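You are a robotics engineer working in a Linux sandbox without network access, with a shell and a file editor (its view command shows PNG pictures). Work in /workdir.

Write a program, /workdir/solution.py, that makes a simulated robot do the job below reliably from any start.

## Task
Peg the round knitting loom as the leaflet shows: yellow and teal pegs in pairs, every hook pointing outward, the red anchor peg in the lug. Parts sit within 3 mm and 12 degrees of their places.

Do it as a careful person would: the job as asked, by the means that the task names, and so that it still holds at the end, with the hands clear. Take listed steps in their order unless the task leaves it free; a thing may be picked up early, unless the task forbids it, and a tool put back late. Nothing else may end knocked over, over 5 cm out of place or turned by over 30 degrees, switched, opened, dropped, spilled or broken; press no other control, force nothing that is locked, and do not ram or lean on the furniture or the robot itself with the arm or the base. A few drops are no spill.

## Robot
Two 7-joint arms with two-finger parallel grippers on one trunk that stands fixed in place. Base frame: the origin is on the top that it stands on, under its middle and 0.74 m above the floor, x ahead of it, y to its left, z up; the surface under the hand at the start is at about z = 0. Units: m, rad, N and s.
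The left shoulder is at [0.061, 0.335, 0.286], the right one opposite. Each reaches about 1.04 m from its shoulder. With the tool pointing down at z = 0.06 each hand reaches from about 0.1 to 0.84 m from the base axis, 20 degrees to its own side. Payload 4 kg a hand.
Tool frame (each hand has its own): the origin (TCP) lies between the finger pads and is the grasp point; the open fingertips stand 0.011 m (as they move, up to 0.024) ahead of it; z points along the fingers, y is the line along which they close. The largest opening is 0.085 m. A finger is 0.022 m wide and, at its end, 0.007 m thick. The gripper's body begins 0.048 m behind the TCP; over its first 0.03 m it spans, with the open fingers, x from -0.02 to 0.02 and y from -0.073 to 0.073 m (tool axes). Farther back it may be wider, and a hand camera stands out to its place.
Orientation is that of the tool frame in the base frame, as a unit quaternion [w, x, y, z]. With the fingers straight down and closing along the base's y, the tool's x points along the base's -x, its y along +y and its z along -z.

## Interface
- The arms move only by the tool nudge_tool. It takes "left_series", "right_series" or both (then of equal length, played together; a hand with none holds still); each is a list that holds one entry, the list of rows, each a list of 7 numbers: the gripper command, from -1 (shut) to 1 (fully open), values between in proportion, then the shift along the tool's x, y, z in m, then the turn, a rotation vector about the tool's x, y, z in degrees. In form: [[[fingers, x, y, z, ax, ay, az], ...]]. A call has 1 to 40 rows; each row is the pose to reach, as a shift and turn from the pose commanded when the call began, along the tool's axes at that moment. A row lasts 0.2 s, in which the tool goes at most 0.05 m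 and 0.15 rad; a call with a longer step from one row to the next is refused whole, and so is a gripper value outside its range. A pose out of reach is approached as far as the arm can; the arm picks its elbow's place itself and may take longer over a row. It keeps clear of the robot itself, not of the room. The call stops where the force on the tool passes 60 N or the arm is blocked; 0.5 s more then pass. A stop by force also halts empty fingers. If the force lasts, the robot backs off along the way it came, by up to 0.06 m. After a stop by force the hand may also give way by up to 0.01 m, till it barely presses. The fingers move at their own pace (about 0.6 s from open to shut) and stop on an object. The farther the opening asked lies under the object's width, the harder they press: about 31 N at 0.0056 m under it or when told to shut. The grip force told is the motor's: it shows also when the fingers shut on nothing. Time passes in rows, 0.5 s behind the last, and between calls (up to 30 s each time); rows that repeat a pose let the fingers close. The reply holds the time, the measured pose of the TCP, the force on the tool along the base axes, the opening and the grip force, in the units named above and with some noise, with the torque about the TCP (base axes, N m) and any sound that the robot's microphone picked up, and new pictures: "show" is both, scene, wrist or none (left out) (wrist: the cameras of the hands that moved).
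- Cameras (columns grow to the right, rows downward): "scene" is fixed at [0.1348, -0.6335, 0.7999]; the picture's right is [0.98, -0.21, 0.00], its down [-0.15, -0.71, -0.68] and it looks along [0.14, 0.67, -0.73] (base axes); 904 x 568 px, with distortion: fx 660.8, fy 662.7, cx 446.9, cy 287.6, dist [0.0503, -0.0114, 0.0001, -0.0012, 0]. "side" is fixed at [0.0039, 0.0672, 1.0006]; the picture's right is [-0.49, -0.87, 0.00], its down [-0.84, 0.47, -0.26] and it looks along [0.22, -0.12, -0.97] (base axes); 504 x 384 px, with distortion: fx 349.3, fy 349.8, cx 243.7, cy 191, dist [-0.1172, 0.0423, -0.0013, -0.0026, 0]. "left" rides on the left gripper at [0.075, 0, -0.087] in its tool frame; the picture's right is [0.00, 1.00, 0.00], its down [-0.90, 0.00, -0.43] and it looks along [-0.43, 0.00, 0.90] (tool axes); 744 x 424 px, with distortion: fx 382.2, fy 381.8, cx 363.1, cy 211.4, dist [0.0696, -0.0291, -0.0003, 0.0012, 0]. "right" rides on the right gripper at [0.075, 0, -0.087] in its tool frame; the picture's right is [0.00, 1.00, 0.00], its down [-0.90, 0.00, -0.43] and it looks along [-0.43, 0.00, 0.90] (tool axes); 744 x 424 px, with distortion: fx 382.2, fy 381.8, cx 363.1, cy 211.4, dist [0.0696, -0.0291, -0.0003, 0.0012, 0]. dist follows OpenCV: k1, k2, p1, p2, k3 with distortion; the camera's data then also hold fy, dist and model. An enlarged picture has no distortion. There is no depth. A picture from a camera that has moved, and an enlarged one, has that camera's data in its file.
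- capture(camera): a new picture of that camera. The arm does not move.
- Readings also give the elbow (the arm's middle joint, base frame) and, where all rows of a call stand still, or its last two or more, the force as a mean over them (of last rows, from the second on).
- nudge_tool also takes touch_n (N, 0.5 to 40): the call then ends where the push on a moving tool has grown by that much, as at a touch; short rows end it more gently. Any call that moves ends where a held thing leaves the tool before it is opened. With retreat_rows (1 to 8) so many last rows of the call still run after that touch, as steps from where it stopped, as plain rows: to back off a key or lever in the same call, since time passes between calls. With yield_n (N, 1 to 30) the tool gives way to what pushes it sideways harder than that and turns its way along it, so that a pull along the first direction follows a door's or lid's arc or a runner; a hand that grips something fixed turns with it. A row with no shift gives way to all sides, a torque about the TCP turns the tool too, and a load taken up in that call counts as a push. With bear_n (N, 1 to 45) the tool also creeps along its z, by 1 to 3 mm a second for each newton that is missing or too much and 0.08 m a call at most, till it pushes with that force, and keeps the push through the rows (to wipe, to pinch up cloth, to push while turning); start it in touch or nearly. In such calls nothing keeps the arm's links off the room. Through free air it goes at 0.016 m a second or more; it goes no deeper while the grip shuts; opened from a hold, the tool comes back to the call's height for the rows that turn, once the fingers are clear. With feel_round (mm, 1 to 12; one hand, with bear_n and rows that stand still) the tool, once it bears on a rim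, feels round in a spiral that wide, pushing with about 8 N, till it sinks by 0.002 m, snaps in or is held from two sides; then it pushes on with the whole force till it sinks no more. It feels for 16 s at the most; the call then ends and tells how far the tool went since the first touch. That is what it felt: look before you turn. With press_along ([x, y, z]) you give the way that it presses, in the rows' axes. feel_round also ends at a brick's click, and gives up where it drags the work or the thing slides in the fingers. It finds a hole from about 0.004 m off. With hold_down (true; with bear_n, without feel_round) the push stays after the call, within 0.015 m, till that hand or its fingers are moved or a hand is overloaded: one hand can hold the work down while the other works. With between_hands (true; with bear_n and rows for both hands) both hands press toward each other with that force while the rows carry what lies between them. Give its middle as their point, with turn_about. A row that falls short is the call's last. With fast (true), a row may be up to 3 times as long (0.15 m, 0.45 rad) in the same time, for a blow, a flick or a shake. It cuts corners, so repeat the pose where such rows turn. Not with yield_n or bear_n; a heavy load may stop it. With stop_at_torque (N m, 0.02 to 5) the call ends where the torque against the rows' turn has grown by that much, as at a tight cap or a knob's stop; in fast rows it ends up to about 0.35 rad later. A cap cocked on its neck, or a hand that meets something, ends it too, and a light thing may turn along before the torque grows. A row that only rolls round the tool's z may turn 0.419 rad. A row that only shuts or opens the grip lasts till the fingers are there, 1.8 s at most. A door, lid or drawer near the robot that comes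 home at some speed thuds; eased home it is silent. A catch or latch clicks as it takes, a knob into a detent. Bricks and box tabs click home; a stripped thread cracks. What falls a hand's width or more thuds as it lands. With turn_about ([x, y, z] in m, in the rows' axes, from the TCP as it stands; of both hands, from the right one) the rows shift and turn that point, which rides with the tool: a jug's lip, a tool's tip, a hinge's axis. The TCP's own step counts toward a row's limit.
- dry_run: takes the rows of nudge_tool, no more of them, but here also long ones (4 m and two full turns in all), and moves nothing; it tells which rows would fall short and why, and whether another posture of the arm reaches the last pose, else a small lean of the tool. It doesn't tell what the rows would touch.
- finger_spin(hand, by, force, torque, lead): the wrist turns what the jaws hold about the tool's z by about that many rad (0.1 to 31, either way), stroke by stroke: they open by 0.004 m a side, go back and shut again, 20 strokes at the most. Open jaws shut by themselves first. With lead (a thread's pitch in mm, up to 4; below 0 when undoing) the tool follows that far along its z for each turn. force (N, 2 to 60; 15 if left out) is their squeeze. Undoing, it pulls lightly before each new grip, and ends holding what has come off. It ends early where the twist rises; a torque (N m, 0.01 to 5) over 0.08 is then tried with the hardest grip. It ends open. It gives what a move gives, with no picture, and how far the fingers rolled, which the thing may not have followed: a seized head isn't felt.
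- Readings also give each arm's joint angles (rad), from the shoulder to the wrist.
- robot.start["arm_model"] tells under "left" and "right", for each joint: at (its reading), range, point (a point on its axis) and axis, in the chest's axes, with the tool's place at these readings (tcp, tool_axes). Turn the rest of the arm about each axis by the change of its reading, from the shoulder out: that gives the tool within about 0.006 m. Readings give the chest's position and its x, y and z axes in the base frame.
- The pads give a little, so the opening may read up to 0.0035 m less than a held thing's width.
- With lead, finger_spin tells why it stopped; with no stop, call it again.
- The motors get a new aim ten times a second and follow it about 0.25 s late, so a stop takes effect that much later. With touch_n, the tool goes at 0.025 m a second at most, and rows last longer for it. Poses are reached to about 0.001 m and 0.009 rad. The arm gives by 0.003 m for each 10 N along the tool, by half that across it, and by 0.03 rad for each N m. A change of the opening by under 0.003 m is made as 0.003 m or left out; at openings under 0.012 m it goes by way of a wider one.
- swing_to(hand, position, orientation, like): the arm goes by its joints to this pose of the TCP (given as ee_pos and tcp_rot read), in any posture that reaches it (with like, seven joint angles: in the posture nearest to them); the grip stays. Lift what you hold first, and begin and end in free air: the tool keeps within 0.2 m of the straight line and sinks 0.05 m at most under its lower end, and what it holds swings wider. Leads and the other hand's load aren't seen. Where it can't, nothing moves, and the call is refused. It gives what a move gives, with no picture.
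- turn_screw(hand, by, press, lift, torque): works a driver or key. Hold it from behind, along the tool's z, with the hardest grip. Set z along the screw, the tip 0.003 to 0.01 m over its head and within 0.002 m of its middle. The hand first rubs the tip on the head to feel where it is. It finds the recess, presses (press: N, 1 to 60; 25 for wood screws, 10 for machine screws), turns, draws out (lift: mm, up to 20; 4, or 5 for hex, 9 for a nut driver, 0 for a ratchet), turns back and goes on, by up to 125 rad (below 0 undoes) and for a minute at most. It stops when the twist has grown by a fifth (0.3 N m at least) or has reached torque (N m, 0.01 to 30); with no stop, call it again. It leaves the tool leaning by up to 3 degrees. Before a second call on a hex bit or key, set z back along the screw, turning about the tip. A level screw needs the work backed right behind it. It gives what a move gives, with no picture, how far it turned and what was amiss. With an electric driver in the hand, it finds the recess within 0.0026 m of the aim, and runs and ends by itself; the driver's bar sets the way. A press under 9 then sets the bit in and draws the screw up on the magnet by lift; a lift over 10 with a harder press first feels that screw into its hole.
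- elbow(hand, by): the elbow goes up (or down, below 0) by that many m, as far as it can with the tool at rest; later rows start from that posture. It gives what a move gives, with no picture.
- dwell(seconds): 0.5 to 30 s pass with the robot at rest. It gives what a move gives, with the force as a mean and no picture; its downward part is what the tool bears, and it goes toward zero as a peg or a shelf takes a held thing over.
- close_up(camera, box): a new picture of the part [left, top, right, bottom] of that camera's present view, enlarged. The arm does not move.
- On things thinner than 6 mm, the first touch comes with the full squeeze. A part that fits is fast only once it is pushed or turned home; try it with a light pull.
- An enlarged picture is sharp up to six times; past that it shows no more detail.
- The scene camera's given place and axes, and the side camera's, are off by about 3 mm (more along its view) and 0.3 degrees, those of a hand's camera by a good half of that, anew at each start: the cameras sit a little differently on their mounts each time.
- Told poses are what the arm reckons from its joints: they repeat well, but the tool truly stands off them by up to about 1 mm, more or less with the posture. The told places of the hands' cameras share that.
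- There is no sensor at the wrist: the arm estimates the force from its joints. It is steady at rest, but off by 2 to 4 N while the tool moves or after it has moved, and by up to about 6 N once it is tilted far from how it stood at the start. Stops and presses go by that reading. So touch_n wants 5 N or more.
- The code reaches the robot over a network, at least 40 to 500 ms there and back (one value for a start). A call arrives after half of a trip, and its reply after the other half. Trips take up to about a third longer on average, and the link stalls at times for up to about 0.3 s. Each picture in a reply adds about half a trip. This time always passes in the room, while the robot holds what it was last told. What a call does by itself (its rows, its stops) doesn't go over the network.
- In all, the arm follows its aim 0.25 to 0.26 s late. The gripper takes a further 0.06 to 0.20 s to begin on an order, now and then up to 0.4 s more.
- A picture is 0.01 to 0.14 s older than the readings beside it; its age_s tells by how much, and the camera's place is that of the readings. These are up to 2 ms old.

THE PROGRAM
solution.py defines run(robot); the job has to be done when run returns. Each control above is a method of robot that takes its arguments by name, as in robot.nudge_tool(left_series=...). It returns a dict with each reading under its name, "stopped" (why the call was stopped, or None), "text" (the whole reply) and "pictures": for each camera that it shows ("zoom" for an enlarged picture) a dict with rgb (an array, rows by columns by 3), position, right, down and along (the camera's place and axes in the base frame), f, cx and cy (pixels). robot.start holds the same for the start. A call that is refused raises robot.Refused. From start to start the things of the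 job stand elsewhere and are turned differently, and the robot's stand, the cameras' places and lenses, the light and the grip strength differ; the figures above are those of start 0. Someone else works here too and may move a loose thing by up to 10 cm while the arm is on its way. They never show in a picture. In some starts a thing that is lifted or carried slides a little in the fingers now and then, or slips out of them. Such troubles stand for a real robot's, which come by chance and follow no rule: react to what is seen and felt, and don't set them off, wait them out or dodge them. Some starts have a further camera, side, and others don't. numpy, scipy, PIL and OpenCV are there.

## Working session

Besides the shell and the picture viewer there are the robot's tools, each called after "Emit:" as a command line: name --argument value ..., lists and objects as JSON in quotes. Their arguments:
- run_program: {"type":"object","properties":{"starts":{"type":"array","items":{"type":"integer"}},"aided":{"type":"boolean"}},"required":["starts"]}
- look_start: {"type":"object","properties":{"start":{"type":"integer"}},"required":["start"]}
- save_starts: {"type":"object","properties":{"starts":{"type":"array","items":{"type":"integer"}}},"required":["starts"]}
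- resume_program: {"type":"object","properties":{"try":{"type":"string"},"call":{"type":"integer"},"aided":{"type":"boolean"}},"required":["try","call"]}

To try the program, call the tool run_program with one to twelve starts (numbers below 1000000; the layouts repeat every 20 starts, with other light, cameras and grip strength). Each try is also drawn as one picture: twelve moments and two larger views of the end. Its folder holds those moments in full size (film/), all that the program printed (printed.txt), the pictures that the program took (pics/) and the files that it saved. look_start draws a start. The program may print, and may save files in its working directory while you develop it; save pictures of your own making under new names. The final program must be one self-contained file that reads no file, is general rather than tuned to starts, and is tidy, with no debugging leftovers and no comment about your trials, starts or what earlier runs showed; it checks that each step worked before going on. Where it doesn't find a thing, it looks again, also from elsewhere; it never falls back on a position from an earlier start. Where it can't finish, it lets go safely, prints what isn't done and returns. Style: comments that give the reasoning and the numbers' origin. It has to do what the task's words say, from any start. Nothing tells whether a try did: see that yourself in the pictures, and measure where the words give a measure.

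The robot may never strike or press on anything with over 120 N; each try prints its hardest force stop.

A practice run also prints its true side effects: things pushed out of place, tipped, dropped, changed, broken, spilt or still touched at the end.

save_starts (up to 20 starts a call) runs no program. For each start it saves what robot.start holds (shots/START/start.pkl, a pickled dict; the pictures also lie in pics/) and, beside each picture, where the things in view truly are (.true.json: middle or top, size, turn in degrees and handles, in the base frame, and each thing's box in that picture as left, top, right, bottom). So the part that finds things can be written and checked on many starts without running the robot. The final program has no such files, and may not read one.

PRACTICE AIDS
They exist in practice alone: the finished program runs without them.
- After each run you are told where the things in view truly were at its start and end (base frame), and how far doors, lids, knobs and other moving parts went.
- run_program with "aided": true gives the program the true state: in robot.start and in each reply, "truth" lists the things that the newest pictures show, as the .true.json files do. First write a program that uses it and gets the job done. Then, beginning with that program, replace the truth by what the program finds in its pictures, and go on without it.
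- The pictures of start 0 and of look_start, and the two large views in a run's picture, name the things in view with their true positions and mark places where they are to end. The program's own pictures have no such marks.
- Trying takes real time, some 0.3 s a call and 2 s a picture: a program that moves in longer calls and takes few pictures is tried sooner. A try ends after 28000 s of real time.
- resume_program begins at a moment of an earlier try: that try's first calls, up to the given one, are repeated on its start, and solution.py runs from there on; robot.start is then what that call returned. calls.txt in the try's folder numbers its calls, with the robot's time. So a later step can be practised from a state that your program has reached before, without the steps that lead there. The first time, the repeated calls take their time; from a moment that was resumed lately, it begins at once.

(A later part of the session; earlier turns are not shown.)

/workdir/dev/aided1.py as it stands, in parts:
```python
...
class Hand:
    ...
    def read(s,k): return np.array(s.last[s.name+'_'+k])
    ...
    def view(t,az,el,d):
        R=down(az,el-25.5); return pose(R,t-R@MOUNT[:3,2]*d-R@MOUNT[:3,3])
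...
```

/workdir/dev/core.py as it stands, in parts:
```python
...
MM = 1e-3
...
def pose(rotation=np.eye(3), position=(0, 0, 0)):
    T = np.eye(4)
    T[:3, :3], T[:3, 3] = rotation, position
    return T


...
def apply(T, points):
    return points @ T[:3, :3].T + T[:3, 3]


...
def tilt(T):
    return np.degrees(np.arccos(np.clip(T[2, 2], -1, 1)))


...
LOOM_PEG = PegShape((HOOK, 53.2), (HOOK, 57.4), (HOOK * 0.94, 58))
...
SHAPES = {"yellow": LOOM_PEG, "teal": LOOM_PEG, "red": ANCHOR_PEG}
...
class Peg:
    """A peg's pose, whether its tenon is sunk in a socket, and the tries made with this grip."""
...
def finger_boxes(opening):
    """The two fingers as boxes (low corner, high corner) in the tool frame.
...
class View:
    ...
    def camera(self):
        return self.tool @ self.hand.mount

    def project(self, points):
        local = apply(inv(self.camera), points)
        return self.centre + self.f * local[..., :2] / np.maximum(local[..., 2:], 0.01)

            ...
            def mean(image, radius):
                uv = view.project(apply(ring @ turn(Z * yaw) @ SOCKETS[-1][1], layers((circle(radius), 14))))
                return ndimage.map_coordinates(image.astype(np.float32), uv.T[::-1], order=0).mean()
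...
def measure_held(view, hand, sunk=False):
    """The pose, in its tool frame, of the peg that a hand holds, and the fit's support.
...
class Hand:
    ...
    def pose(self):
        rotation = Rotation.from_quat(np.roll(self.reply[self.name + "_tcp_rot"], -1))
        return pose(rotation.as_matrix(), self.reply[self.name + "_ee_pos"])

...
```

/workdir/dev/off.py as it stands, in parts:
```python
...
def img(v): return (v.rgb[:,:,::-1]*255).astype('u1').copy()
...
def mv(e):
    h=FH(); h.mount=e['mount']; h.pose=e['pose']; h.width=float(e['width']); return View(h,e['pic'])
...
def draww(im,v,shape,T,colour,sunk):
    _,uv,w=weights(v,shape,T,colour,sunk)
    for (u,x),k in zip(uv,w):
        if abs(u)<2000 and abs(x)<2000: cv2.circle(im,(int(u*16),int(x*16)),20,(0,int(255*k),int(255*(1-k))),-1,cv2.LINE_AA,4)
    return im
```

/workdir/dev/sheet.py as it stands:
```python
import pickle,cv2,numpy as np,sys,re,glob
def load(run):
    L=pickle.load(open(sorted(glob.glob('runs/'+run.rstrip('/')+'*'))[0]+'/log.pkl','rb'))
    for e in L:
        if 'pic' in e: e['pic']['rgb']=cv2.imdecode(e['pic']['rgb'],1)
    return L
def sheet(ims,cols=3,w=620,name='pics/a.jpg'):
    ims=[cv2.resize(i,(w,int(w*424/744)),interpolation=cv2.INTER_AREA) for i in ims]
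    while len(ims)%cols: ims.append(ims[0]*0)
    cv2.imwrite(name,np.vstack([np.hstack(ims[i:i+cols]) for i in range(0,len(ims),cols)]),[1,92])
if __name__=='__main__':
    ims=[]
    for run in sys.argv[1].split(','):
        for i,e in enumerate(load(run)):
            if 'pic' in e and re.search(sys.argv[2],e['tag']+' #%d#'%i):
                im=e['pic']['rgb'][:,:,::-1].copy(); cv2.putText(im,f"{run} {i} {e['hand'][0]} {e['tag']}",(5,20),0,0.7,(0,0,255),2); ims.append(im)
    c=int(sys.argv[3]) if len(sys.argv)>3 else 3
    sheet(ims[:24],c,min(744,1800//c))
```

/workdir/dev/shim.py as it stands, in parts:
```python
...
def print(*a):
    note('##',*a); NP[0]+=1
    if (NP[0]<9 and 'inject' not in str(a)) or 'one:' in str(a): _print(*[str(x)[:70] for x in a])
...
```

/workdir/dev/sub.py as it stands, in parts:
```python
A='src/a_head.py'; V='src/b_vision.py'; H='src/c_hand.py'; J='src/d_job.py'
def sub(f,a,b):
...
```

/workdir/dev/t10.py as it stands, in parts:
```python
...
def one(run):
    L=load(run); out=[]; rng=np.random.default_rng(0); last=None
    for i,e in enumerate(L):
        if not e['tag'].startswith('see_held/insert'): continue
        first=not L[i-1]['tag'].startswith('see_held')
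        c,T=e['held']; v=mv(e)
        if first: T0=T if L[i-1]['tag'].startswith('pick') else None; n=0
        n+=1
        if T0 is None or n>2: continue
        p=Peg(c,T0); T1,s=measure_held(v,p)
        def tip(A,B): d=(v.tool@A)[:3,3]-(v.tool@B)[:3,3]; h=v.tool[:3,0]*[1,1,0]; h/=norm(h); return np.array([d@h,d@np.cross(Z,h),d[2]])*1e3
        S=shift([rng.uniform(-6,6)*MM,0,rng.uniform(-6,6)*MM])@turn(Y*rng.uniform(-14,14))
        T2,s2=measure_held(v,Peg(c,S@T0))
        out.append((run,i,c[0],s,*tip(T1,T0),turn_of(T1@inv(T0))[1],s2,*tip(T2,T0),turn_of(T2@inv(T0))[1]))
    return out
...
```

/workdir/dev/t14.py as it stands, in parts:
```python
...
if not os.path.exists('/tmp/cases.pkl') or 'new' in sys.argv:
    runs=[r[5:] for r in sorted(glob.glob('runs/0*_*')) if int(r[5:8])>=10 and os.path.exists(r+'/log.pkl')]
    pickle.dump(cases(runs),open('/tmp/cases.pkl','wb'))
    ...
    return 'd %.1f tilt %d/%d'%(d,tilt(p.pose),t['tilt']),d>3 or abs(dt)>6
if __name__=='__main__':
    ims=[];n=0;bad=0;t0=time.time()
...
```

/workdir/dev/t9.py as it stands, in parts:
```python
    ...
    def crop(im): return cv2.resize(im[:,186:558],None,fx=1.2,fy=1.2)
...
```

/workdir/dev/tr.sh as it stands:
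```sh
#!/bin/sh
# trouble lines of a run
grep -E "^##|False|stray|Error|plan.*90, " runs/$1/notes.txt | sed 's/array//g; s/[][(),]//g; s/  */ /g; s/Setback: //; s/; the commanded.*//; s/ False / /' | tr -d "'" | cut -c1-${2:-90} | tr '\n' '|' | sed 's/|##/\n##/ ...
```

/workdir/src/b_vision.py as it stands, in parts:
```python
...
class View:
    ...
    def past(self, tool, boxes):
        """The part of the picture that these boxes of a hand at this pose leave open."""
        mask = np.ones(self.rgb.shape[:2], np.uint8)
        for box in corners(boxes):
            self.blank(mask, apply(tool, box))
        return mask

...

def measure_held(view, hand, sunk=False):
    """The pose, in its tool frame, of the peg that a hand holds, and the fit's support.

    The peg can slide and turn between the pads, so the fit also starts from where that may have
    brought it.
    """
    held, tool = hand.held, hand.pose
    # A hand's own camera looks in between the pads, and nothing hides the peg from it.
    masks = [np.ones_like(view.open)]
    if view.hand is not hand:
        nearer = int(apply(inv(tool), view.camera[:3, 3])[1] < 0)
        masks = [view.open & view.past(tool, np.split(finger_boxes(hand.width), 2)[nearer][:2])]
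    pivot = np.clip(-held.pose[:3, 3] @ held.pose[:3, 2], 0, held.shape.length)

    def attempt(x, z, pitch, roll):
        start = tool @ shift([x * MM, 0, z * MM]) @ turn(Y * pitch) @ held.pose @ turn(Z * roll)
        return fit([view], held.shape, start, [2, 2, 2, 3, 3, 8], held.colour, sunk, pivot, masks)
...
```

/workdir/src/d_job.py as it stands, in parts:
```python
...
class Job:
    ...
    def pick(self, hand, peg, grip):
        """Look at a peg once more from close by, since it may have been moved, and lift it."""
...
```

Emit:
run_program --starts '[2,6,10,11]' --aided true

```text
start 2: the program ran to its end; ended at 1008 s after 514 calls; force stops 0; side effects: none; picture: runs/023_start2/film.png
truly, at the start (base frame, m): loom peg middle [0.24, -0.25, 0.042], turned -90.0 degrees; loom peg middle [0.24, 0.145, 0.042], turned -90.0 degrees; loom peg middle [0.31, 0.145, 0.042], turned -90.0 degrees; loom peg middle [0.31, -0.205, 0.042], turned -90.0 degrees; loom peg middle [0.31, 0.235, 0.042], turned -90.0 degrees; loom peg middle [0.31, -0.25, 0.042], turned -90.0 degrees; loom peg middle [0.24, 0.19, 0.042], turned -90.0 degrees; loom peg middle [0.24, -0.205, 0.042], turned -90.0 degrees; loom peg middle [0.31, -0.295, 0.042], turned -90.0 degrees; loom peg middle [0.24, 0.235, 0.042], turned -90.0 degrees; loom peg middle [0.24, -0.295, 0.042], turned -90.0 degrees; loom peg middle [0.31, 0.19, 0.042], turned -90.0 degrees; anchor peg middle [0.44, -0.003, 0.03], turned 174.0 degrees; knitting loom leaflet middle [0.635, -0.03, 0.133], turned -90.0 degrees; loom project board middle [0.357, -0.03, 0.014], turned -90.0 degrees; loom ring middle [0.298, -0.03, 0.02], turned -90.0 degrees
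truly, at the end (base frame, m): loom peg middle [0.248, -0.047, 0.046], turned -75.0 degrees; loom peg middle [0.295, 0.034, 0.046], turned -165.0 degrees; loom peg middle [0.265, 0.017, 0.046], turned -134.0 degrees; loom peg middle [0.329, -0.094, 0.046], turned 15.0 degrees; loom peg middle [0.329, 0.034, 0.046], turned 165.0 degrees; loom peg middle [0.265, -0.077, 0.046], turned -44.0 degrees; loom peg middle [0.376, -0.013, 0.046], turned 105.0 degrees; loom peg middle [0.248, -0.012, 0.046], turned -105.0 degrees; loom peg middle [0.359, -0.077, 0.046], turned 46.0 degrees; loom peg middle [0.376, -0.047, 0.046], turned 75.0 degrees; loom peg middle [0.295, -0.094, 0.046], turned -15.0 degrees; loom peg middle [0.359, 0.017, 0.046], turned 135.0 degrees; anchor peg middle [0.276, -0.046, 0.016], turned 19.0 degrees; red jumper middle [0.183, -0.699, 0.028], its own corners (two of the hem, then the upper outer ends) [[0.192, -0.606, 0.005], [0.236, -0.811, 0.002], [0.173, -0.72, 0.001], [0.161, -0.707, 0.001]], the middle of its top edge [0.255, -0.723, 0.002], 15% lying open
drag 8.5s ('left', ([-10.,  15.,  10.]), ([ -0., -25.,   0.]), False, 0, 28) [323.2  -4.5  15.1]
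drag 7.6s ('left', ([ 6., 14.,  9.]), ([-10., -23.,   0.]), False, -113, 30) [323.2  -7.3  14.8]
drag 1.2s ('left', ([ 7., 18.,  2.]), ([ -6., -14.,   0.]), False, -113, 15) [318. -19.  15.]
drag 9.5s None [275.4 -45.1  15.7]
drag 10.2s None [275.4 -45.1  15.7]
Not done: 1 red not set.

start 6: the program ran to its end; ended at 2115 s after 830 calls; force stops 0; side effects: none; picture: runs/023_start6/film.png
truly, at the start (base frame, m): loom peg middle [0.19, -0.15, 0.042], turned -90.0 degrees; loom peg middle [0.19, 0.245, 0.042], turned -90.0 degrees; loom peg middle [0.26, 0.245, 0.042], turned -90.0 degrees; loom peg middle [0.26, -0.105, 0.042], turned -90.0 degrees; loom peg middle [0.26, 0.335, 0.042], turned -90.0 degrees; loom peg middle [0.26, -0.15, 0.042], turned -90.0 degrees; loom peg middle [0.19, 0.29, 0.042], turned -90.0 degrees; loom peg middle [0.19, -0.105, 0.042], turned -90.0 degrees; loom peg middle [0.26, -0.195, 0.042], turned -90.0 degrees; loom peg middle [0.19, 0.335, 0.042], turned -90.0 degrees; loom peg middle [0.19, -0.195, 0.042], turned -90.0 degrees; loom peg middle [0.26, 0.29, 0.042], turned -90.0 degrees; anchor peg middle [0.353, -0.077, 0.03], turned 84.0 degrees; knitting loom leaflet middle [0.585, 0.07, 0.133], turned -90.0 degrees; loom project board middle [0.307, 0.07, 0.014], turned -90.0 degrees; loom ring middle [0.248, 0.07, 0.02], turned -90.0 degrees
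truly, at the end (base frame, m): loom peg middle [0.326, 0.053, 0.046], turned 75.0 degrees; loom peg middle [0.274, 0.043, 0.027], turned -131.0 degrees; loom peg middle [0.198, 0.087, 0.046], turned -105.0 degrees; loom peg middle [0.326, 0.087, 0.046], turned 105.0 degrees; loom peg middle [0.198, 0.053, 0.046], turned -75.0 degrees; loom peg middle [0.309, 0.023, 0.046], turned 45.0 degrees; loom peg middle [0.309, 0.117, 0.046], turned 135.0 degrees; loom peg middle [0.279, 0.006, 0.046], turned 15.0 degrees; loom peg middle [0.215, 0.023, 0.046], turned -46.0 degrees; loom peg middle [0.279, 0.134, 0.046], turned 165.0 degrees; loom peg middle [0.245, 0.006, 0.046], turned -15.0 degrees; loom peg middle [0.215, 0.117, 0.046], turned -135.0 degrees; anchor peg middle [0.17, 0.07, 0.038], turned 91.0 degrees; red jumper middle [0.133, -0.599, 0.028], its own corners (two of the hem, then the upper outer ends) [[0.142, -0.506, 0.005], [0.186, -0.711, 0.002], [0.123, -0.62, 0.001], [0.111, -0.607, 0.001]], the middle of its top edge [0.205, -0.624, 0.002], 15% lying open
drag 9.2s ('right', ([0., 0., 8.]), ([-23.,  10.,   0.]), True, 158, 0) [284.9  58.7  17. ]
Setback: the right arm fell short of a pose
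drag 1.1s ('right', ([20., -8.,  2.]), ([-14.,   6.,   0.]), False, 158, 15) [277.3  66.6  17.2]
drag 4.7s ('left', ([12., 12.,  6.]), ([-23., -10.,   0.]), False, -158, 19) [279.2  80.4  15.6]
drag 8.3s ('left', ([-4.,  9., 12.]), ([ 10., -23.,   0.]), True, -67, 30) [254.6  98.8  17.1]
Setback: the left arm fell short of a pose
drag 1.1s ('left', ([ 0., 19.,  2.]), ([ -0., -15.,   0.]), False, -90, 15) [262.   84.5  16.6]
drag 13.4s ('right', ([ 0.,  0., 13.]), ([-13.,  32.,   0.]), True, -68, 0) [274.9  42.4  26.3]
Not done: 1 yellow not set.

start 10: the program ran to its end; ended at 4201 s after 2089 calls; force stops 0; side effects: none; picture: runs/023_start10/film.png
truly, at the start (base frame, m): loom peg middle [0.24, -0.25, 0.042], turned -90.0 degrees; loom peg middle [0.24, 0.145, 0.042], turned -90.0 degrees; loom peg middle [0.31, 0.145, 0.042], turned -90.0 degrees; loom peg middle [0.31, -0.205, 0.042], turned -90.0 degrees; loom peg middle [0.31, 0.235, 0.042], turned -90.0 degrees; loom peg middle [0.31, -0.25, 0.042], turned -90.0 degrees; loom peg middle [0.24, 0.19, 0.042], turned -90.0 degrees; loom peg middle [0.24, -0.205, 0.042], turned -90.0 degrees; loom peg middle [0.31, -0.295, 0.042], turned -90.0 degrees; loom peg middle [0.24, 0.235, 0.042], turned -90.0 degrees; loom peg middle [0.24, -0.295, 0.042], turned -90.0 degrees; loom peg middle [0.31, 0.19, 0.042], turned -90.0 degrees; anchor peg middle [0.455, 0.002, 0.03], turned -40.0 degrees; knitting loom leaflet middle [0.635, -0.03, 0.133], turned -90.0 degrees; loom project board middle [0.357, -0.03, 0.014], turned -90.0 degrees; loom ring middle [0.298, -0.03, 0.02], turned -90.0 degrees
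truly, at the end (base frame, m): loom peg middle [0.265, -0.078, 0.046], turned -45.0 degrees; loom peg middle [0.376, -0.049, 0.046], turned 74.0 degrees; loom peg middle [0.359, 0.015, 0.046], turned 135.0 degrees; loom peg middle [0.295, -0.096, 0.046], turned -15.0 degrees; loom peg middle [0.295, 0.032, 0.046], turned -165.0 degrees; loom peg middle [0.359, -0.078, 0.046], turned 45.0 degrees; loom peg middle [0.376, -0.014, 0.046], turned 105.0 degrees; loom peg middle [0.248, -0.015, 0.046], turned -105.0 degrees; loom peg middle [0.551, -0.299, 0.008], turned 47.0 degrees; loom peg middle [0.329, 0.032, 0.046], turned 165.0 degrees; loom peg middle [0.329, -0.096, 0.046], turned 15.0 degrees; loom peg middle [0.265, 0.015, 0.046], turned -135.0 degrees; anchor peg middle [0.22, -0.031, 0.038], turned -90.0 degrees; red jumper middle [0.183, -0.699, 0.028], its own corners (two of the hem, then the upper outer ends) [[0.192, -0.606, 0.005], [0.235, -0.811, 0.002], [0.172, -0.72, 0.001], [0.16, -0.707, 0.001]], the middle of its top edge [0.255, -0.724, 0.002], 15% lying open
drag 1.1s ('left', ([-19.,   8.,   2.]), ([14., -6.,  0.]), False, -23, 15) [298.8 -25.5  16.7]
Setback: the red peg has shifted in the fingers
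laid down
drag 7.1s ('right', ([ -8., -15.,   9.]), ([ 6., 14.,  0.]), False, 98, 32) [299.1 -48.6  16.3]
drag 1.3s ('left', ([-14., -14.,  -1.]), ([11., 11.,  0.]), False, -135, 0) [304.1 -37.8  16.9]
Setback: the red peg can't be made out in the fingers
laid down
blocked
blocked
blocked
blocked
Setback: the teal peg does not go into its socket
blocked
blocked
blocked
blocked
blocked
blocked
blocked
blocked
blocked
blocked
blocked
blocked
blocked
blocked
blocked
blocked
Not done: 2 yellow, 3 teal not set.

start 11: the program ran to its end; ended at 2108 s after 873 calls; force stops 0; side effects: none; picture: runs/023_start11/film.png
truly, at the start (base frame, m): loom peg middle [0.24, -0.25, 0.042], turned -90.0 degrees; loom peg middle [0.24, 0.145, 0.042], turned -90.0 degrees; loom peg middle [0.31, 0.145, 0.042], turned -90.0 degrees; loom peg middle [0.31, -0.205, 0.042], turned -90.0 degrees; loom peg middle [0.31, 0.235, 0.042], turned -90.0 degrees; loom peg middle [0.31, -0.25, 0.042], turned -90.0 degrees; loom peg middle [0.24, 0.19, 0.042], turned -90.0 degrees; loom peg middle [0.24, -0.205, 0.042], turned -90.0 degrees; loom peg middle [0.31, -0.295, 0.042], turned -90.0 degrees; loom peg middle [0.24, 0.235, 0.042], turned -90.0 degrees; loom peg middle [0.24, -0.295, 0.042], turned -90.0 degrees; loom peg middle [0.31, 0.19, 0.042], turned -90.0 degrees; anchor peg middle [0.458, -0.036, 0.03], turned 25.0 degrees; knitting loom leaflet middle [0.635, -0.03, 0.133], turned -90.0 degrees; loom project board middle [0.357, -0.03, 0.014], turned -90.0 degrees; loom ring middle [0.298, -0.03, 0.02], turned -90.0 degrees
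truly, at the end (base frame, m): loom peg middle [0.359, -0.076, 0.046], turned 45.0 degrees; loom peg middle [0.376, -0.047, 0.046], turned 75.0 degrees; loom peg middle [0.265, 0.017, 0.046], turned -132.0 degrees; loom peg middle [0.295, -0.094, 0.046], turned -16.0 degrees; loom peg middle [0.329, 0.034, 0.046], turned 165.0 degrees; loom peg middle [0.248, -0.047, 0.046], turned -75.0 degrees; loom peg middle [0.359, 0.017, 0.046], turned 135.0 degrees; loom peg middle [0.33, -0.094, 0.046], turned 16.0 degrees; loom peg middle [0.265, -0.076, 0.046], turned -46.0 degrees; loom peg middle [0.295, 0.034, 0.046], turned -165.0 degrees; loom peg middle [0.248, -0.013, 0.046], turned -105.0 degrees; loom peg middle [0.376, -0.013, 0.046], turned 106.0 degrees; anchor peg middle [0.22, -0.03, 0.038], turned -89.0 degrees; red jumper middle [0.183, -0.699, 0.028], its own corners (two of the hem, then the upper outer ends) [[0.192, -0.606, 0.005], [0.236, -0.811, 0.002], [0.173, -0.72, 0.001], [0.161, -0.707, 0.001]], the middle of its top edge [0.255, -0.723, 0.002], 15% lying open
drag 5.7s ('left', ([13., 13.,  8.]), ([-11., -11.,   0.]), False, -135, 30) [321.  -12.6  17.7]
laid down
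drag 5.3s ('right', ([-16.,   6.,   9.]), ([ 11., -11.,   0.]), False, -45, 32) [295.4 -15.   16.1]
drag 1.0s ('left', ([-12.,  12.,   2.]), ([ 11., -11.,   0.]), False, -45, 15) [300.2 -20.   15.9]
drag 10.6s ('left', ([0., 0., 8.]), ([18., 18.,  0.]), True, 45, 0) [291.3 -50.2  17.3]
Setback: the left arm fell short of a pose
drag 8.9s ('left', ([-13.,   0.,   8.]), ([ 6., 14.,  0.]), False, -53, 19) [303.5 -48.2  17. ]
drag 8.4s ('left', ([-13.,   0.,   8.]), ([ 6., 14.,  0.]), False, -53, 19) [303.4 -48.1  17.3]
Done: all 13 pegs are seen in their sockets.
```

```bash
cd /workdir; for r in runs/023_*; do echo == $r; sh dev/tr.sh ${r#runs/} 100 | sed 's/np.float64//g; s/ grip [^|]*//g' | grep -v "no swing"; done
```

```text
== runs/023_start10
 stray 454. -6. 21. 455. 1.9 29.9 0 0.91 3.4s
## injected drop| stray 300. -26. 21. 298.8 -25.5 16.7 82 0.9 3.4s
## drag 1.1s left -19. 8. 2. 14. -6. 0. -23 15 298.8 -25.5 16.7| stray 308. -30. 21. 306.8 -29.4 17. 82 0.95 3.5s|plan 3.3s right red 306.8 -29.4 17.
## the red peg has shifted in the fingers
## laid down| stray 446. -330. 21. 448. -329.8 16.4 82 0.96 3.4s|plan 3.0s right red 448. -329.8 16.4
## injected drop| stray 302. -64. 21. 313.6 -59.8 37.5 0 0.91 3.9s
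## injected drop| stray 302. -48. 21. 299.1 -48.6 16.3 82 0.95 3.5s
## drag 7.1s right -8. -15. 9. 6. 14. 0. 98 32 299.1 -48.6 16.3| stray 306. -38. 21. 304.1 -37.8 16.9 83 0.95 3.8s
## drag 1.3s left -14. -14. -1. 11. 11. 0. -135 0 304.1 -37.8 16.9| stray 316. -26. 21. 313.1 -26.5 16.5 82 0.99 3.5s|plan 3.8s left red 313.1 -26.5 16.5
## the red peg cant be made out in the fingers| stray 272. 96. 21. 269.3 99.1 15.8 81 0.81 3.6s|plan 1.5s left red 269.3 99.1 15.8
## laid down| stray 448. 118. 21. 448.5 119. 16.5 81 0.8 3.7s|plan 1.4s left red 448.5 119. 16.5
## injected drop| stray 318. -14. 21. 329.4 -9.7 37.8 0 0.83 3.9s| push lag -0.3 1. 6.2| push lag -0.2 1.4 8.9| push lag -0.3 1.9 10.4| push lag -0.3 1.6 4.5
## the teal peg does not go into its socket| push lag -0.2 1.4 8.1| push lag -0. 1.5 7.1| push lag -0. 0.4 6.4
## to rack
## to rack
## the yellow peg has shifted too far in the fingers
## the yellow peg has shifted too far in the fingers
## the yellow peg has shifted too far in the fingers
## to rack
## to rack
## stopped in row 20 left hand: the held thing left the tool| stray 290. -188. 21. 294.6 -181.2 15.1 89 0.89 4.2s|plan 4.8s right teal 294.6 -181.2 15.1
## laid down| stray 438. -332. 21. 447.9 -331.8 15.3 89 0.95 4.3s|plan 3.2s right teal 447.9 -331.8 15.3
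## the yellow peg has shifted too far in the fingers
## to rack| push lag 0.3 1.4 8.3| push lag -1. 0.2 -0.5| push lag 0.4 -0.2 7.4| push lag -0.2 1.3 8.8
## the teal peg does not go into its socket| push lag 0.6 -0.1 5.6| push lag -0. 0.2 -0.9| push lag 0.6 -0.1 7.6| push lag -0.4 1.8 9.5
## the teal peg does not go into its socket| push lag -0.2 0.6 8.4| push lag 0.5 0.2 6.9| push lag -0.2 0.3 6.1| push lag 1. -0.3 5.8
## the teal peg does not go into its socket
## to rack
## to rack
## to rack
## to rack
## to rack
## to rack
## to rack| push lag 0.8 -0.6 11.3
## to rack
## stopped in row 14 right hand: the held thing left the tool| stray 288. -142. 21. 295.4 -142.7 14.9 89 0.93 3.8s|plan 4.8s right yellow 295.4 -142.7 14.9
## laid down| stray 430. -328. 21. 448.5 -330.8 15.1 89 0.89 3.7s|plan 2.9s right yellow 448.5 -330.8 15.1
## the yellow peg cant be made out in the fingers
## Not done: 2 yellow 3 teal not set.|
== runs/023_start11
 stray 456. -42. 21. 458.5 -37.2 31. 0 0.94 3.5s
## injected drop| stray 316. -42. 21. 316.6 -45.5 17.4 83 0.94 3.5s|plan 3.5s right red 316.6 -45.5 17.4
## injected drop| stray 278. -10. 21. 289.5 -14.8 26. 59 0.89 3.5s
## injected drop| stray 322. -12. 21. 321. -12.6 17.7 82 0.86 3.3s
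## drag 5.7s left 13. 13. 8. -11. -11. 0. -135 30 321. -12.6 17.7| stray 310. -22. 21. 308.5 -21. 17.4 82 0.92 3.8s|plan 10.6s right red 308.5 -21. 17.4
## laid down| stray 448. 72. 21. 447.3 71.9 16. 82 0.92 3.8s|plan 1.8s left red 447.3 71.9 16.
## injected drop| stray 288. -20. 21. 295.6 -15. 16.2 89 0.76 3.3s| stray 288. -20. 21. 295.4 -15. 16.1 90 0.77 7.0s
## drag 5.3s right -16. 6. 9. 11. -11. 0. -45 32 295.4 -15. 16.1| stray 294. -26. 21. 300.2 -20. 15.9 89 0.89 4.0s
## drag 1.0s left -12. 12. 2. 11. -11. 0. -45 15 300.2 -20. 15.9| stray 306. -38. 21. 311.7 -31.2 16.5 89 0.9 4.1s|plan 3.6s left teal 311.7 -31.2 16.5
## injected drop| stray 292. -56. 21. 291.7 -49.7 18.1 83 0.78 3.5s| stray 292. -56. 21. 291.3 -50.2 17.3 82 0.85 7.3s
## drag 10.6s left 0. 0. 8. 18. 18. 0. True 45 0 291.3 -50.2 17.3
## the left arm fell short of a pose| stray 304. -50. 21. 303.5 -48.2 17. 82 0.87 3.4s
## drag 8.9s left -13. 0. 8. 6. 14. 0. -53 19 303.5 -48.2 17. | stray 304. -50. 21. 303.4 -48.1 17.3 83 0.85 3.4s
## drag 8.4s left -13. 0. 8. 6. 14. 0. -53 19 303.4 -48.1 17.3| stray 304. -50. 21. 303.4 -47.9 17. 83 0.87 3.2s
## drag 6.8s left -16. -1. 6. 11. 11. 0. -45 19 303.4 -47.9 17. | stray 310. -46. 21. 310.1 -44.5 17.5 84 0.93 3.1s|plan 3.5s right red 310.1 -44.5 17.5
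## injected drop| stray 320. -38. 21. 322. -29.1 16.5 88 0.81 3.8s|plan 4.9s right teal 322. -29.1 16.5
## Done: all 13 pegs are seen in their sockets.|
== runs/023_start2
 stray 434. -12. 21. 439.7 -2.2 29.8 0 0.94 3.7s
## injected drop| stray 298. -58. 21. 296.8 -58.3 30. 0 0.92 3.9s
## injected drop| stray 316. 2. 21. 323.2 -4.5 15.1 88 0.92 3.6s
## drag 8.5s left -10. 15. 10. -0. -25. 0. 0 28 323.2 -4.5 15.1| stray 316. 0. 21. 323.2 -7.3 14.8 89 0.91 3.9s
## drag 7.6s left 6. 14. 9. -10. -23. 0. -113 30 323.2 -7.3 14.8| stray 312. -12. 21. 318. -19. 15. 89 0.94 3.5s
## drag 1.2s left 7. 18. 2. -6. -14. 0. -113 15 318. -19. 15.| stray 306. -26. 21. 311.6 -30.8 15.6 88 0.95 3.6s|plan 1.6s left teal 311.6 -30.8 15.6
## injected drop| stray 274. -42. 21. 275.6 -45.1 15.9 82 0.79 3.4s| stray 274. -42. 21. 275.4 -45.1 15.7 82 0.82 6.6s
## drag 9.5s None 275.4 -45.1 15.7
## drag 10.2s None 275.4 -45.1 15.7
## Not done: 1 red not set.|
== runs/023_start6
 stray 352. -90. 21. 352.8 -77. 30. 0 0.96 3.4s
## injected drop| stray 250. 46. 21. 250. 46.3 30.2 0 0.92 3.6s|plan 1.3s right red 250. 46.3 30.2
## injected drop| stray 288. 58. 21. 277.9 59.7 16.2 88 0.85 3.5s|plan 4.7s left yellow 277.9 59.7 16.2
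## injected drop| stray 286. 58. 21. 284.3 58.2 16.6 77 0.76 2.9s| stray 286. 58. 21. 284.9 58.7 17. 81 0.86 6.3s
## drag 9.2s right 0. 0. 8. -23. 10. 0. True 158 0 284.9 58.7 17. 
## the right arm fell short of a pose| stray 280. 68. 21. 277.6 67. 17.6 83 0.74 3.3s| stray 280. 68. 21. 277.3 66.6 17.2 83 0.8 6.7s
## drag 1.1s right 20. -8. 2. -14. 6. 0. 158 15 277.3 66.6 17.2| stray 266. 76. 21. 264.3 75.5 16.8 81 0.96 3.8s|plan 4.1s left red 264.3 75.5 16.8
## injected drop| stray 258. 86. 21. 279.2 80.4 15.6 88 0.93 3.5s
## drag 4.7s left 12. 12. 6. -23. -10. 0. -158 19 279.2 80.4 15.6| stray 242. 84. 21. 261.2 74.1 15.8 89 0.88 4.0s|plan 4.9s left yellow 261.2 74.1 15.8
## injected drop| stray 256. 100. 21. 254.6 98.8 17.1 81 0.95 3.3s
## drag 8.3s left -4. 9. 12. 10. -23. 0. True -67 30 254.6 98.8 17.1
## the left arm fell short of a pose| stray 264. 84. 21. 262. 84.5 16.6 83 0.96 3.5s
## drag 1.1s left 0. 19. 2. -0. -15. 0. -90 15 262. 84.5 16.6| stray 262. 74. 21. 261.2 72.2 16.5 83 0.94 3.4s|plan 2.7s left red 261.2 72.2 16.5
## injected drop| stray 274. 42. 21. 274.9 42.4 26.3 59 0.9 2.7s
## drag 13.4s right 0. 0. 13. -13. 32. 0. True -68 0 274.9 42.4 26.3| stray 274. 42. 21. 274.7 42.6 26.5 59 0.9 2.7s
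## drag 13.1s right 0. 0. 13. -13. 32. 0. True -68 0 274.7 42.6 26.5| stray 274. 42. 21. 274.9 42.4 26. 59 0.9 2.6s
## drag 12.3s right 0. 0. 13. -13. 32. 0. True -68 0 274.9 42.4 26. | stray 274. 42. 21. 274.8 42.6 26.3 59 0.87 2.7s
## drag 12.9s right 0. 0. 13. -13. 32. 0. True -68 0 274.8 42.6 26.3| stray 274. 42. 21. 274.9 42.5 26.2 59 0.89 2.9s
## drag 13.4s right 0. 0. 13. -13. 32. 0. True -68 0 274.9 42.5 26.2| stray 274. 42. 21. 274.9 42.5 26.5 59 0.88 2.8s
## drag 13.7s right 0. 0. 13. -13. 32. 0. True -68 0 274.9 42.5 26.5| stray 274. 42. 21. 275. 42.7 26.1 59 0.92 2.6s
## Not done: 1 yellow not set.|
```

```bash
cd /workdir; n=$(grep -n "push False" runs/023_start10/notes.txt | head -1 | cut -d: -f1); sed -n "$((n-24)),$((n+22))p" runs/023_start10/notes.txt | sed 's/array//g; s/np.float64//g' | cut -c1-130 | grep -v elbow; grep -n "  ring" runs/023_start10/notes.txt | awk '{print $1,$3,$4,$5,$6}' | head -48 | tail -24 | tr '\n' '|'
```

```text
  ring [-0.3  0.9  0.2 -0.   0.  -0. ]
  seated [-0.   0.2 -0.8 -0.2  0.8  0.4] truth-est [-0.7  0.4  0.8] tilt 0/0 yaw 0
  #154 remeasure yellow 0.94 [-0.1 -0.2  0.1 -0.   0.1 -0.7] truth-est [-0.6 -0.1  0.5] tilt 0/0 yaw 0
  #154 remeasure yellow 0.93 [-0.1 -0.1 -0.3 -0.2  0.  -0.3] truth-est [ 0.1 -0.5  0.9] tilt 0/0 yaw 0
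  #154 remeasure yellow 0.96 [-0.  -0.2  0.2 -0.  -0.1 -0. ] truth-est [-0.3  0.4  0.5] tilt 0/0 yaw 0
  #154 remeasure yellow 0.91 [ 0.1  0.   0.3  0.1 -0.  -0.2] truth-est [0.2 0.4 0.2] tilt 0/0 yaw 0
  #154 remeasure yellow 0.95 [ 0.3  0.2  0.1  0.2 -0.1 -0.4] truth-est [-0.2  0.4  0.1] tilt 0/0 yaw 0
  #154 remeasure yellow 0.88 [-0.2  0.1 -0.  -0.   0.1 -0.8] truth-est [0.1 0.2 0.6] tilt 0/0 yaw 0
  #154 remeasure teal 0.93 [-0.1  0.2  0.1  0.1  0.1 -0.2] truth-est [ 0.1 -0.1  0.5] tilt 0/0 yaw 0
  #154 remeasure teal 0.94 [ 0.1  0.2  0.1  0.1  0.1 -0.1] truth-est [0.2 0.4 0.3] tilt 0/0 yaw 0
  #154 remeasure teal 0.95 [ 0.1 -0.   0.3  0.2 -0.  -0. ] truth-est [-0.2  0.5  0.5] tilt 0/0 yaw 0
  #154 remeasure teal 0.94 [ 0.1 -0.1  0.3  0.1 -0.1 -1.8] truth-est [-0.4  0.   0.4] tilt 0/0 yaw 0
  #154 remeasure teal 0.91 [-0.1 -0.2 -0.2  0.1  0.1 -0.2] truth-est [-0.2 -0.1  0.9] tilt 0/0 yaw 0
  #154 remeasure teal 0.92 [-0.  -0.  -0.2  0.1 -0.   0.8] truth-est [-0.4 -0.2  1. ] tilt 0/0 yaw 2
  #154 remeasure red 0.97 [ 0.   0.8  0.3  0.7 -1.1  3. ] truth-est [-0.3 -0.1  0.4] tilt 0/0 yaw -3
  #157 remeasure teal 0.93 [ 0.7  0.2 -0.1 -0.5  0.2  1.3] truth-est [-1.1  0.4  1.1] tilt 0/0 yaw 1
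## injected drop
  #159 remeasure teal 0.83 [-0.  -0.   0.  -0.   0.1 -0. ] truth-est [-0.1 -0.4  0.2] tilt 0/0 yaw 0
  stray [318. -14.  21.] (([329.4,  -9.7,  37.8]), 0, False, (0.83)) 3.9s
plan 0.0s ('right', 'teal', ([329.4,  -9.7,  37.8]), 'grip', ([ 0.,  0., 58.]), 0, 180, 'seat', [-75]) t=1429
  #162 remeasure teal 0.96 [ 0.1  0.5  0.4  0.  -0.9  1. ] truth-est [-0.5 -0.9 -0.3] tilt 0/0 yaw 0
  #163 held 0.83 [-1.1  0.2  2.3 -0.5 -1.3 -1.3] w 12.7 truth-est [-0.2 -2.6 -2.5] tilt 0/1 yaw 1
  #164 held 0.80 [-0.1  0.   0.2  0.1 -0.1 -0.2] w 12.7 truth-est [ 0.5 -2.5 -3. ] tilt 2/0 yaw 1
  ring [-0.3 -0.2 -0.3 -0.  -0.  -0. ]
  push False lag [-0.3  1.   6.2]
  #165 held 0.84 [-2.   0.2  3.3  0.2 -2.6  1.7] w 12.7 truth-est [ 1.4 -5.6 -7.1] tilt 3/2 yaw 0
  ring [-0.4 -0.1  0.3 -0.  -0.   0.1]
  push False lag [-0.2  1.4  8.9]
  #166 held 0.82 [-1.4  0.1  1.5  0.1  0.7 -0.2] w 12.7 truth-est [ 1.  -5.6 -7.1] tilt 6/0 yaw 0
  ring [ 1.3 -1.4 -0.2 -0.  -0.  -0.1]
  push False lag [-0.3  1.9 10.4]
  #167 held 0.79 [-0.6  0.2  0.8  0.3  0.   0.6] w 12.7 truth-est [ 1.  -6.1 -8.6] tilt 6/0 yaw 0
  ring [ 1.3 -1.3 -0.2 -0.  -0.   0.1]
  push False lag [-0.3  1.6  4.5]
## Setback: the teal peg does not go into its socket
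  #168 held 0.85 [-2.3 -0.2 -2.6 -0.2  5.5 -0.4] w 12.7 truth-est [ 0.1 -4.8 -5.6] tilt 10/5 yaw 0
  #169 held 0.89 [-0.2  0.   0.2  0.1  0.3 -0.4] w 12.7 truth-est [ 0.9 -3.9 -4.7] tilt 5/0 yaw 0
  ring [ 1.6 -1.4  0.1 -0.  -0.  -0. ]
  push False lag [-0.2  1.4  8.1]
  #170 held 0.89 [-1.  -0.1 -0.3 -0.1  1.4  0.2] w 12.7 truth-est [ 0.8 -4.4 -3.9] tilt 6/1 yaw 0
  ring [ 1.2 -1.4 -0.2 -0.  -0.   0. ]
  push False lag [-0.   1.5  7.1]
  #171 held 0.87 [-0.3  0.  -0.2  0.   0.8 -0.9] w 12.7 truth-est [ 0.1 -3.9 -4.3] tilt 5/0 yaw 1
  ring [ 1.2 -1.1  0.4 -0.  -0.  -0. ]
  push False lag [-0.   0.4  6.4]
  #172 held 0.85 [ 0.6  0.  -1.1 -0.   1.2 -0.3] w 12.7 truth-est [ 0.7 -3.2 -2.3] tilt 4/1 yaw 1
  ring [ 1.  -1.3  0.5 -0.  -0.  -0. ]
118: [-0. 0.2 -0.2 -0.|121: [-0.1 0.3 0.1 -0.|165: [-0.1 0. -0.3 -0.|168: [ 0.1 0.4 0.1|191: [-0.3 -0.3 0.3 -0.|194: [-0.3 0.2 0.1 -0.|250: [-0.5 0.4 -0.5 -0.|253: [-0.3 0.9 0.2 -0.|276: [-0.3 -0.2 -0.3 -0.|279: [-0.4 -0.1 0.3 -0.|282: [ 1.3 -1.4 -0.2|285: [ 1.3 -1.3 -0.2|290: [ 1.6 -1.4 0.1|293: [ 1.2 -1.4 -0.2|296: [ 1.2 -1.1 0.4|299: [ 1. -1.3 0.5|302: [ 1.1 -1.3 0.1|321: [-2.3 1.1 0.5 -0.|324: [-2.6 0.9 0.5 0.|330: [-1.6 1.9 -0.1 0.|333: [-1.2 2.1 0.2 0.|352: [-2.3 0.1 -0.5 -0.|355: [-2.4 0.2 -0.1 -0.|361: [-2.1 1. -0.5 -0.|
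```

```bash
cd /workdir; cat > /tmp/v.py <<'E'
exec(open('dev/off.py').read())
L=load('023_start10'); ims=[]
for i in (163,164,165,167):
    e=L[i]; v=mv(e); h=v.hand; h.held=Peg(*e['held']); T,s=measure_held(v,h); T=e['pose']@T
    t=min([t for t in e['truth'] if 'peg' in t['name']],key=lambda t:norm(t['centre']-apply(T,Z*.029)))
    a=img(v); b=draww(img(v),v,LOOM_PEG,T,'teal',False)
    u=v.project(apply(T,Z*.034)); crop=lambda im: cv2.resize(cv2.getRectSubPix(im,(200,260),(float(u[0]),float(u[1]))),None,fx=1.5,fy=1.5)
    ims.append(np.vstack([crop(a),crop(b)]))
cv2.imwrite('pics/a.jpg',np.hstack(ims))
E
python3 /tmp/v.py
```

```text
(no output)
```

View /workdir/pics/a.jpg

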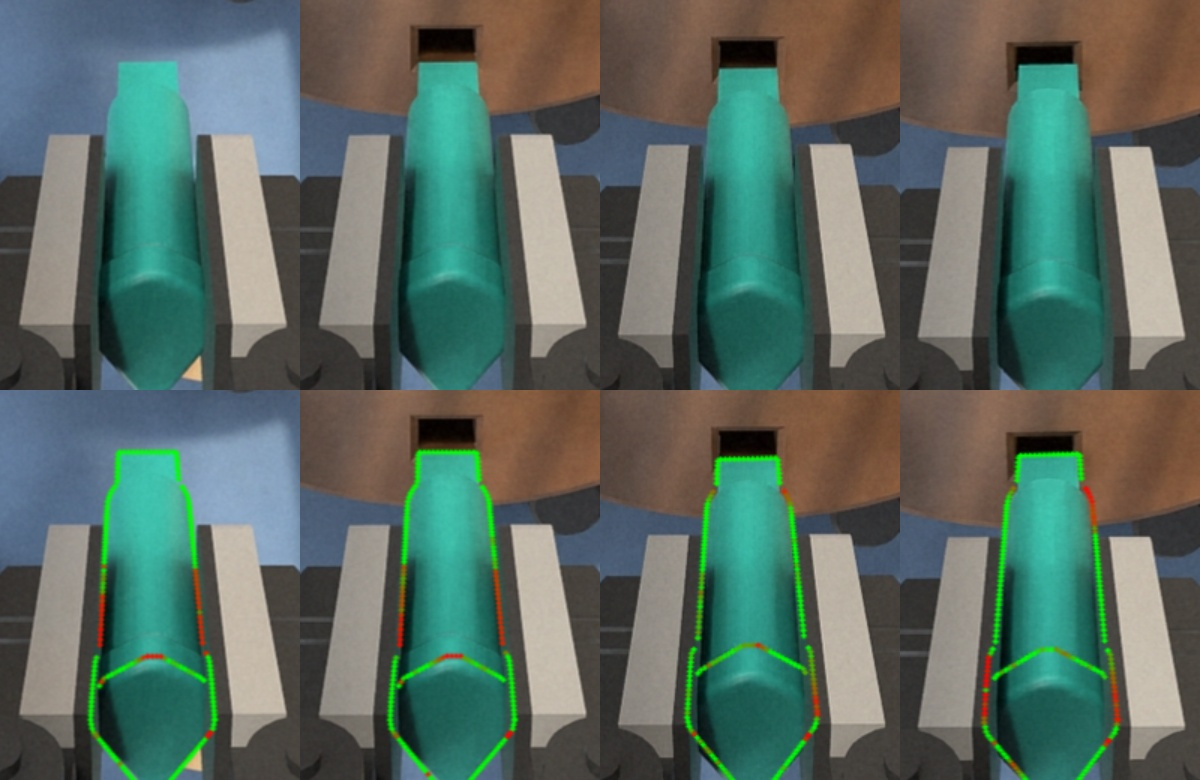

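```bash
cd /workdir; cat > dev/t16.py <<'E'
exec(open('dev/off.py').read())
import os
def cases():
    out=[]
    for r in sorted(glob.glob('runs/0*_*')):
        if int(r[5:8])<10 or not os.path.exists(r+'/log.pkl'): continue
        L=pickle.load(open(r+'/log.pkl','rb'))
        for i,e in enumerate(L):
            if e['tag'].startswith('see_held/insert') and e['held'] and e['truth'] and not L[i-1]['tag'].startswith('see_held/insert') and L[i+1]['tag'].startswith('see_held/insert'):
                out.append((r[5:],i,e,L[i+1]))
    return out
if not os.path.exists('/tmp/held.pkl') or 'new' in sys.argv: pickle.dump(cases(),open('/tmp/held.pkl','wb'))
C=pickle.load(open('/tmp/held.pkl','rb'))
def dec(e):
    e=dict(e); e['pic']=dict(e['pic'],rgb=cv2.imdecode(e['pic']['rgb'],1)); return e
def err(v,e,peg):
    T=e['pose']@peg.pose; c=apply(T,np.array([2.05*MM*(peg.shape is LOOM_PEG),0,peg.shape.length/2]))
    t=min([t for t in e['truth'] if 'peg' in t['name']],key=lambda t:norm(t['centre']-c)); s=c-v.camera[:3,3]; s/=norm(s)
    return (t['centre']-c)@s*1e3, tilt(T)-t['tilt']
def evaluate(mh,pick=lambda k,c:True,reps=1):
    R=[]
    for k,(run,i,e1,e2) in enumerate(C):
        if not pick(k,(run,i,e1,e2)): continue
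        peg=Peg(*e1['held']); lean=int(round((180-tilt(peg.pose))/12)); az=peg.pose[0,0]>0
        for e in [e1]+[e2]*reps:
            e=dec(e); v=mv(e); v.hand.held=peg; peg.pose,s=mh(v,v.hand)
        R.append((k,list(SHAPES).index(peg.colour),lean,az,s,*err(v,e,peg)))
    return np.array(R)
def report(R):
    for c in range(3):
        for lean in (0,1,2):
            r=R[(R[:,1]==c)&(R[:,2]==lean)]
            if len(r): print(list(SHAPES)[c],lean,len(r),'depth mean %.2f sd %.2f max %.1f | tilt sd %.1f max %.0f | sup mean %.2f min %.2f'%(r[:,5].mean(),r[:,5].std(),np.abs(r[:,5]).max(),r[:,6].std(),np.abs(r[:,6]).max(),r[:,4].mean(),r[:,4].min()))
def some(k,c): 
    p=Peg(*c[2]['held']); return tilt(p.pose)>160 or p.colour=='red' or k%4==0
if __name__=='__main__':
    print(len(C)); t=time.time(); R=evaluate(measure_held,some); report(R); print(time.time()-t)
E
timeout 570 python3 dev/t16.py new
```

```text
526
yellow 0 6 depth mean -1.88 sd 1.16 max 3.9 | tilt sd 0.7 max 1 | sup mean 0.82 min 0.79
yellow 1 6 depth mean -1.40 sd 0.65 max 2.0 | tilt sd 0.1 max 1 | sup mean 0.90 min 0.83
yellow 2 54 depth mean -0.67 sd 0.57 max 1.9 | tilt sd 0.7 max 2 | sup mean 0.96 min 0.89
teal 0 16 depth mean 0.22 sd 3.09 max 6.1 | tilt sd 1.8 max 5 | sup mean 0.86 min 0.79
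teal 1 16 depth mean -1.04 sd 1.49 max 4.9 | tilt sd 0.7 max 2 | sup mean 0.91 min 0.84
teal 2 57 depth mean -0.83 sd 0.89 max 3.6 | tilt sd 0.6 max 2 | sup mean 0.94 min 0.81
red 0 33 depth mean -1.95 sd 0.62 max 3.5 | tilt sd 0.7 max 1 | sup mean 0.91 min 0.82
red 1 13 depth mean -1.34 sd 0.43 max 2.1 | tilt sd 0.5 max 1 | sup mean 0.93 min 0.88
red 2 2 depth mean -1.04 sd 0.86 max 1.9 | tilt sd 0.0 max 1 | sup mean 0.96 min 0.95
196.04851007461548
```

```bash
cd /workdir; cat > /tmp/t.py <<'E'
__name__='x'
exec(open('dev/t16.py').read())
import inspect
src=open('src/b_vision.py').read(); src=src[src.index('def measure_held'):]
def variant(mask):
    g=dict(globals()); exec(src.replace("[np.ones_like(view.open)]",mask),g); return g['measure_held']
def padmask(view,hand,inset):
    b=finger_boxes(hand.width-2*inset*MM); return view.past(hand.pose,b[[0,len(b)//2]])
V={'pads0':"[padmask(view,hand,0)]",'pads-1':"[padmask(view,hand,-1)]",'pads1':"[padmask(view,hand,0.6)]"}
def some(k,c): 
    p=Peg(*c[2]['held']); return (tilt(p.pose)>160 and p.colour!='red') or k%(3 if p.colour=='red' else 8)==0
for n in sys.argv[1:]:
    print(n); report(evaluate(variant(V[n]),some))
E
timeout 570 python3 /tmp/t.py pads0 > /tmp/a0 & timeout 570 python3 /tmp/t.py pads1 > /tmp/a1; wait; cat /tmp/a0 /tmp/a1
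```

```text
pads0
yellow 0 6 depth mean -1.97 sd 0.83 max 3.6 | tilt sd 0.6 max 1 | sup mean 0.87 min 0.85
yellow 1 6 depth mean -1.42 sd 0.43 max 2.0 | tilt sd 0.2 max 1 | sup mean 0.94 min 0.86
yellow 2 27 depth mean -0.68 sd 0.56 max 1.7 | tilt sd 0.7 max 2 | sup mean 0.98 min 0.91
teal 0 16 depth mean 2.07 sd 5.33 max 11.3 | tilt sd 2.4 max 5 | sup mean 0.91 min 0.87
teal 1 16 depth mean -1.04 sd 1.36 max 4.2 | tilt sd 0.7 max 2 | sup mean 0.95 min 0.81
teal 2 31 depth mean -1.14 sd 0.66 max 3.3 | tilt sd 0.5 max 2 | sup mean 0.97 min 0.82
red 0 9 depth mean -1.65 sd 0.31 max 2.3 | tilt sd 0.6 max 1 | sup mean 0.96 min 0.90
red 1 6 depth mean -1.28 sd 0.26 max 1.6 | tilt sd 0.1 max 1 | sup mean 0.97 min 0.91
red 2 1 depth mean -0.03 sd 0.00 max 0.0 | tilt sd 0.0 max 1 | sup mean 0.99 min 0.99
pads1
yellow 0 6 depth mean -1.25 sd 1.58 max 3.1 | tilt sd 0.8 max 1 | sup mean 0.92 min 0.87
yellow 1 6 depth mean -1.44 sd 0.41 max 2.0 | tilt sd 0.2 max 1 | sup mean 0.95 min 0.87
yellow 2 27 depth mean -0.66 sd 0.59 max 1.8 | tilt sd 0.7 max 2 | sup mean 0.98 min 0.91
teal 0 16 depth mean -1.16 sd 1.10 max 2.6 | tilt sd 0.8 max 2 | sup mean 0.95 min 0.91
teal 1 16 depth mean -1.08 sd 1.35 max 4.2 | tilt sd 0.7 max 2 | sup mean 0.98 min 0.86
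teal 2 31 depth mean -1.13 sd 0.72 max 3.4 | tilt sd 0.5 max 2 | sup mean 0.98 min 0.87
red 0 9 depth mean -1.68 sd 0.32 max 2.3 | tilt sd 0.6 max 1 | sup mean 0.95 min 0.88
red 1 6 depth mean -1.29 sd 0.23 max 1.6 | tilt sd 0.1 max 1 | sup mean 0.96 min 0.91
red 2 1 depth mean 0.06 sd 0.00 max 0.1 | tilt sd 0.0 max 1 | sup mean 0.99 min 0.99
```

```bash
cd /workdir; sed -i "s/^V={.*/V={n:'[padmask(view,hand,%s)]'%n for n in ('0.6','1.0','1.5')}/; s/print(n); report(evaluate(variant(V\[n\]),some))/print(n); R=evaluate(variant(V[n]),some); report(R); print([(C[int(r[0])][:2],r[5].round(1),r[4].round(2)) for r in R if abs(r[5]+1)>1.9])/" /tmp/t.py
timeout 570 python3 /tmp/t.py 1.0 > /tmp/a0 & timeout 570 python3 /tmp/t.py 1.5 > /tmp/a1; wait; cat /tmp/a0 /tmp/a1 | sed 's/np.float64//g'
```

```text
1.0
yellow 0 6 depth mean -1.27 sd 1.60 max 3.1 | tilt sd 0.8 max 1 | sup mean 0.96 min 0.91
yellow 1 6 depth mean -1.46 sd 0.45 max 1.9 | tilt sd 0.3 max 1 | sup mean 0.97 min 0.87
yellow 2 27 depth mean -0.63 sd 0.60 max 1.7 | tilt sd 0.7 max 2 | sup mean 0.98 min 0.90
teal 0 16 depth mean -1.16 sd 0.91 max 2.7 | tilt sd 0.8 max 2 | sup mean 0.97 min 0.94
teal 1 16 depth mean -1.15 sd 1.40 max 4.6 | tilt sd 0.8 max 2 | sup mean 0.98 min 0.87
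teal 2 31 depth mean -1.08 sd 0.72 max 3.3 | tilt sd 0.5 max 2 | sup mean 0.98 min 0.86
red 0 9 depth mean -1.71 sd 0.31 max 2.3 | tilt sd 0.6 max 1 | sup mean 0.95 min 0.87
red 1 6 depth mean -1.29 sd 0.24 max 1.6 | tilt sd 0.2 max 1 | sup mean 0.96 min 0.91
red 2 1 depth mean 0.05 sd 0.00 max 0.1 | tilt sd 0.0 max 1 | sup mean 0.99 min 0.99
[(('011_start10', 89), (-4.6), (0.87)), (('012_start13', 59), (1.9), (0.97)), (('018_start15', 55), (2.1), (0.97)), (('018_start17', 79), (-3.3), (0.97)), (('018_start18', 67), (1.3), (0.99)), (('023_start10', 484), (-3.1), (0.91))]
1.5
yellow 0 6 depth mean -1.13 sd 1.56 max 2.9 | tilt sd 0.8 max 1 | sup mean 0.97 min 0.96
yellow 1 6 depth mean -1.39 sd 0.49 max 1.9 | tilt sd 0.3 max 1 | sup mean 0.97 min 0.91
yellow 2 27 depth mean -0.57 sd 0.60 max 1.7 | tilt sd 0.7 max 2 | sup mean 0.98 min 0.90
teal 0 16 depth mean -1.10 sd 0.89 max 2.6 | tilt sd 0.8 max 2 | sup mean 0.98 min 0.94
teal 1 16 depth mean -1.16 sd 1.43 max 4.9 | tilt sd 0.8 max 2 | sup mean 0.98 min 0.88
teal 2 31 depth mean -1.04 sd 0.71 max 3.2 | tilt sd 0.5 max 2 | sup mean 0.98 min 0.86
red 0 9 depth mean -1.78 sd 0.31 max 2.4 | tilt sd 0.6 max 1 | sup mean 0.95 min 0.87
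red 1 6 depth mean -1.29 sd 0.25 max 1.6 | tilt sd 0.2 max 1 | sup mean 0.96 min 0.90
red 2 1 depth mean 0.03 sd 0.00 max 0.0 | tilt sd 0.0 max 1 | sup mean 0.99 min 0.99
[(('011_start10', 89), (-4.9), (0.88)), (('012_start13', 59), (1.9), (0.98)), (('018_start15', 55), (2.1), (0.97)), (('018_start17', 79), (-3.2), (0.98)), (('018_start18', 67), (1.2), (0.98))]
```

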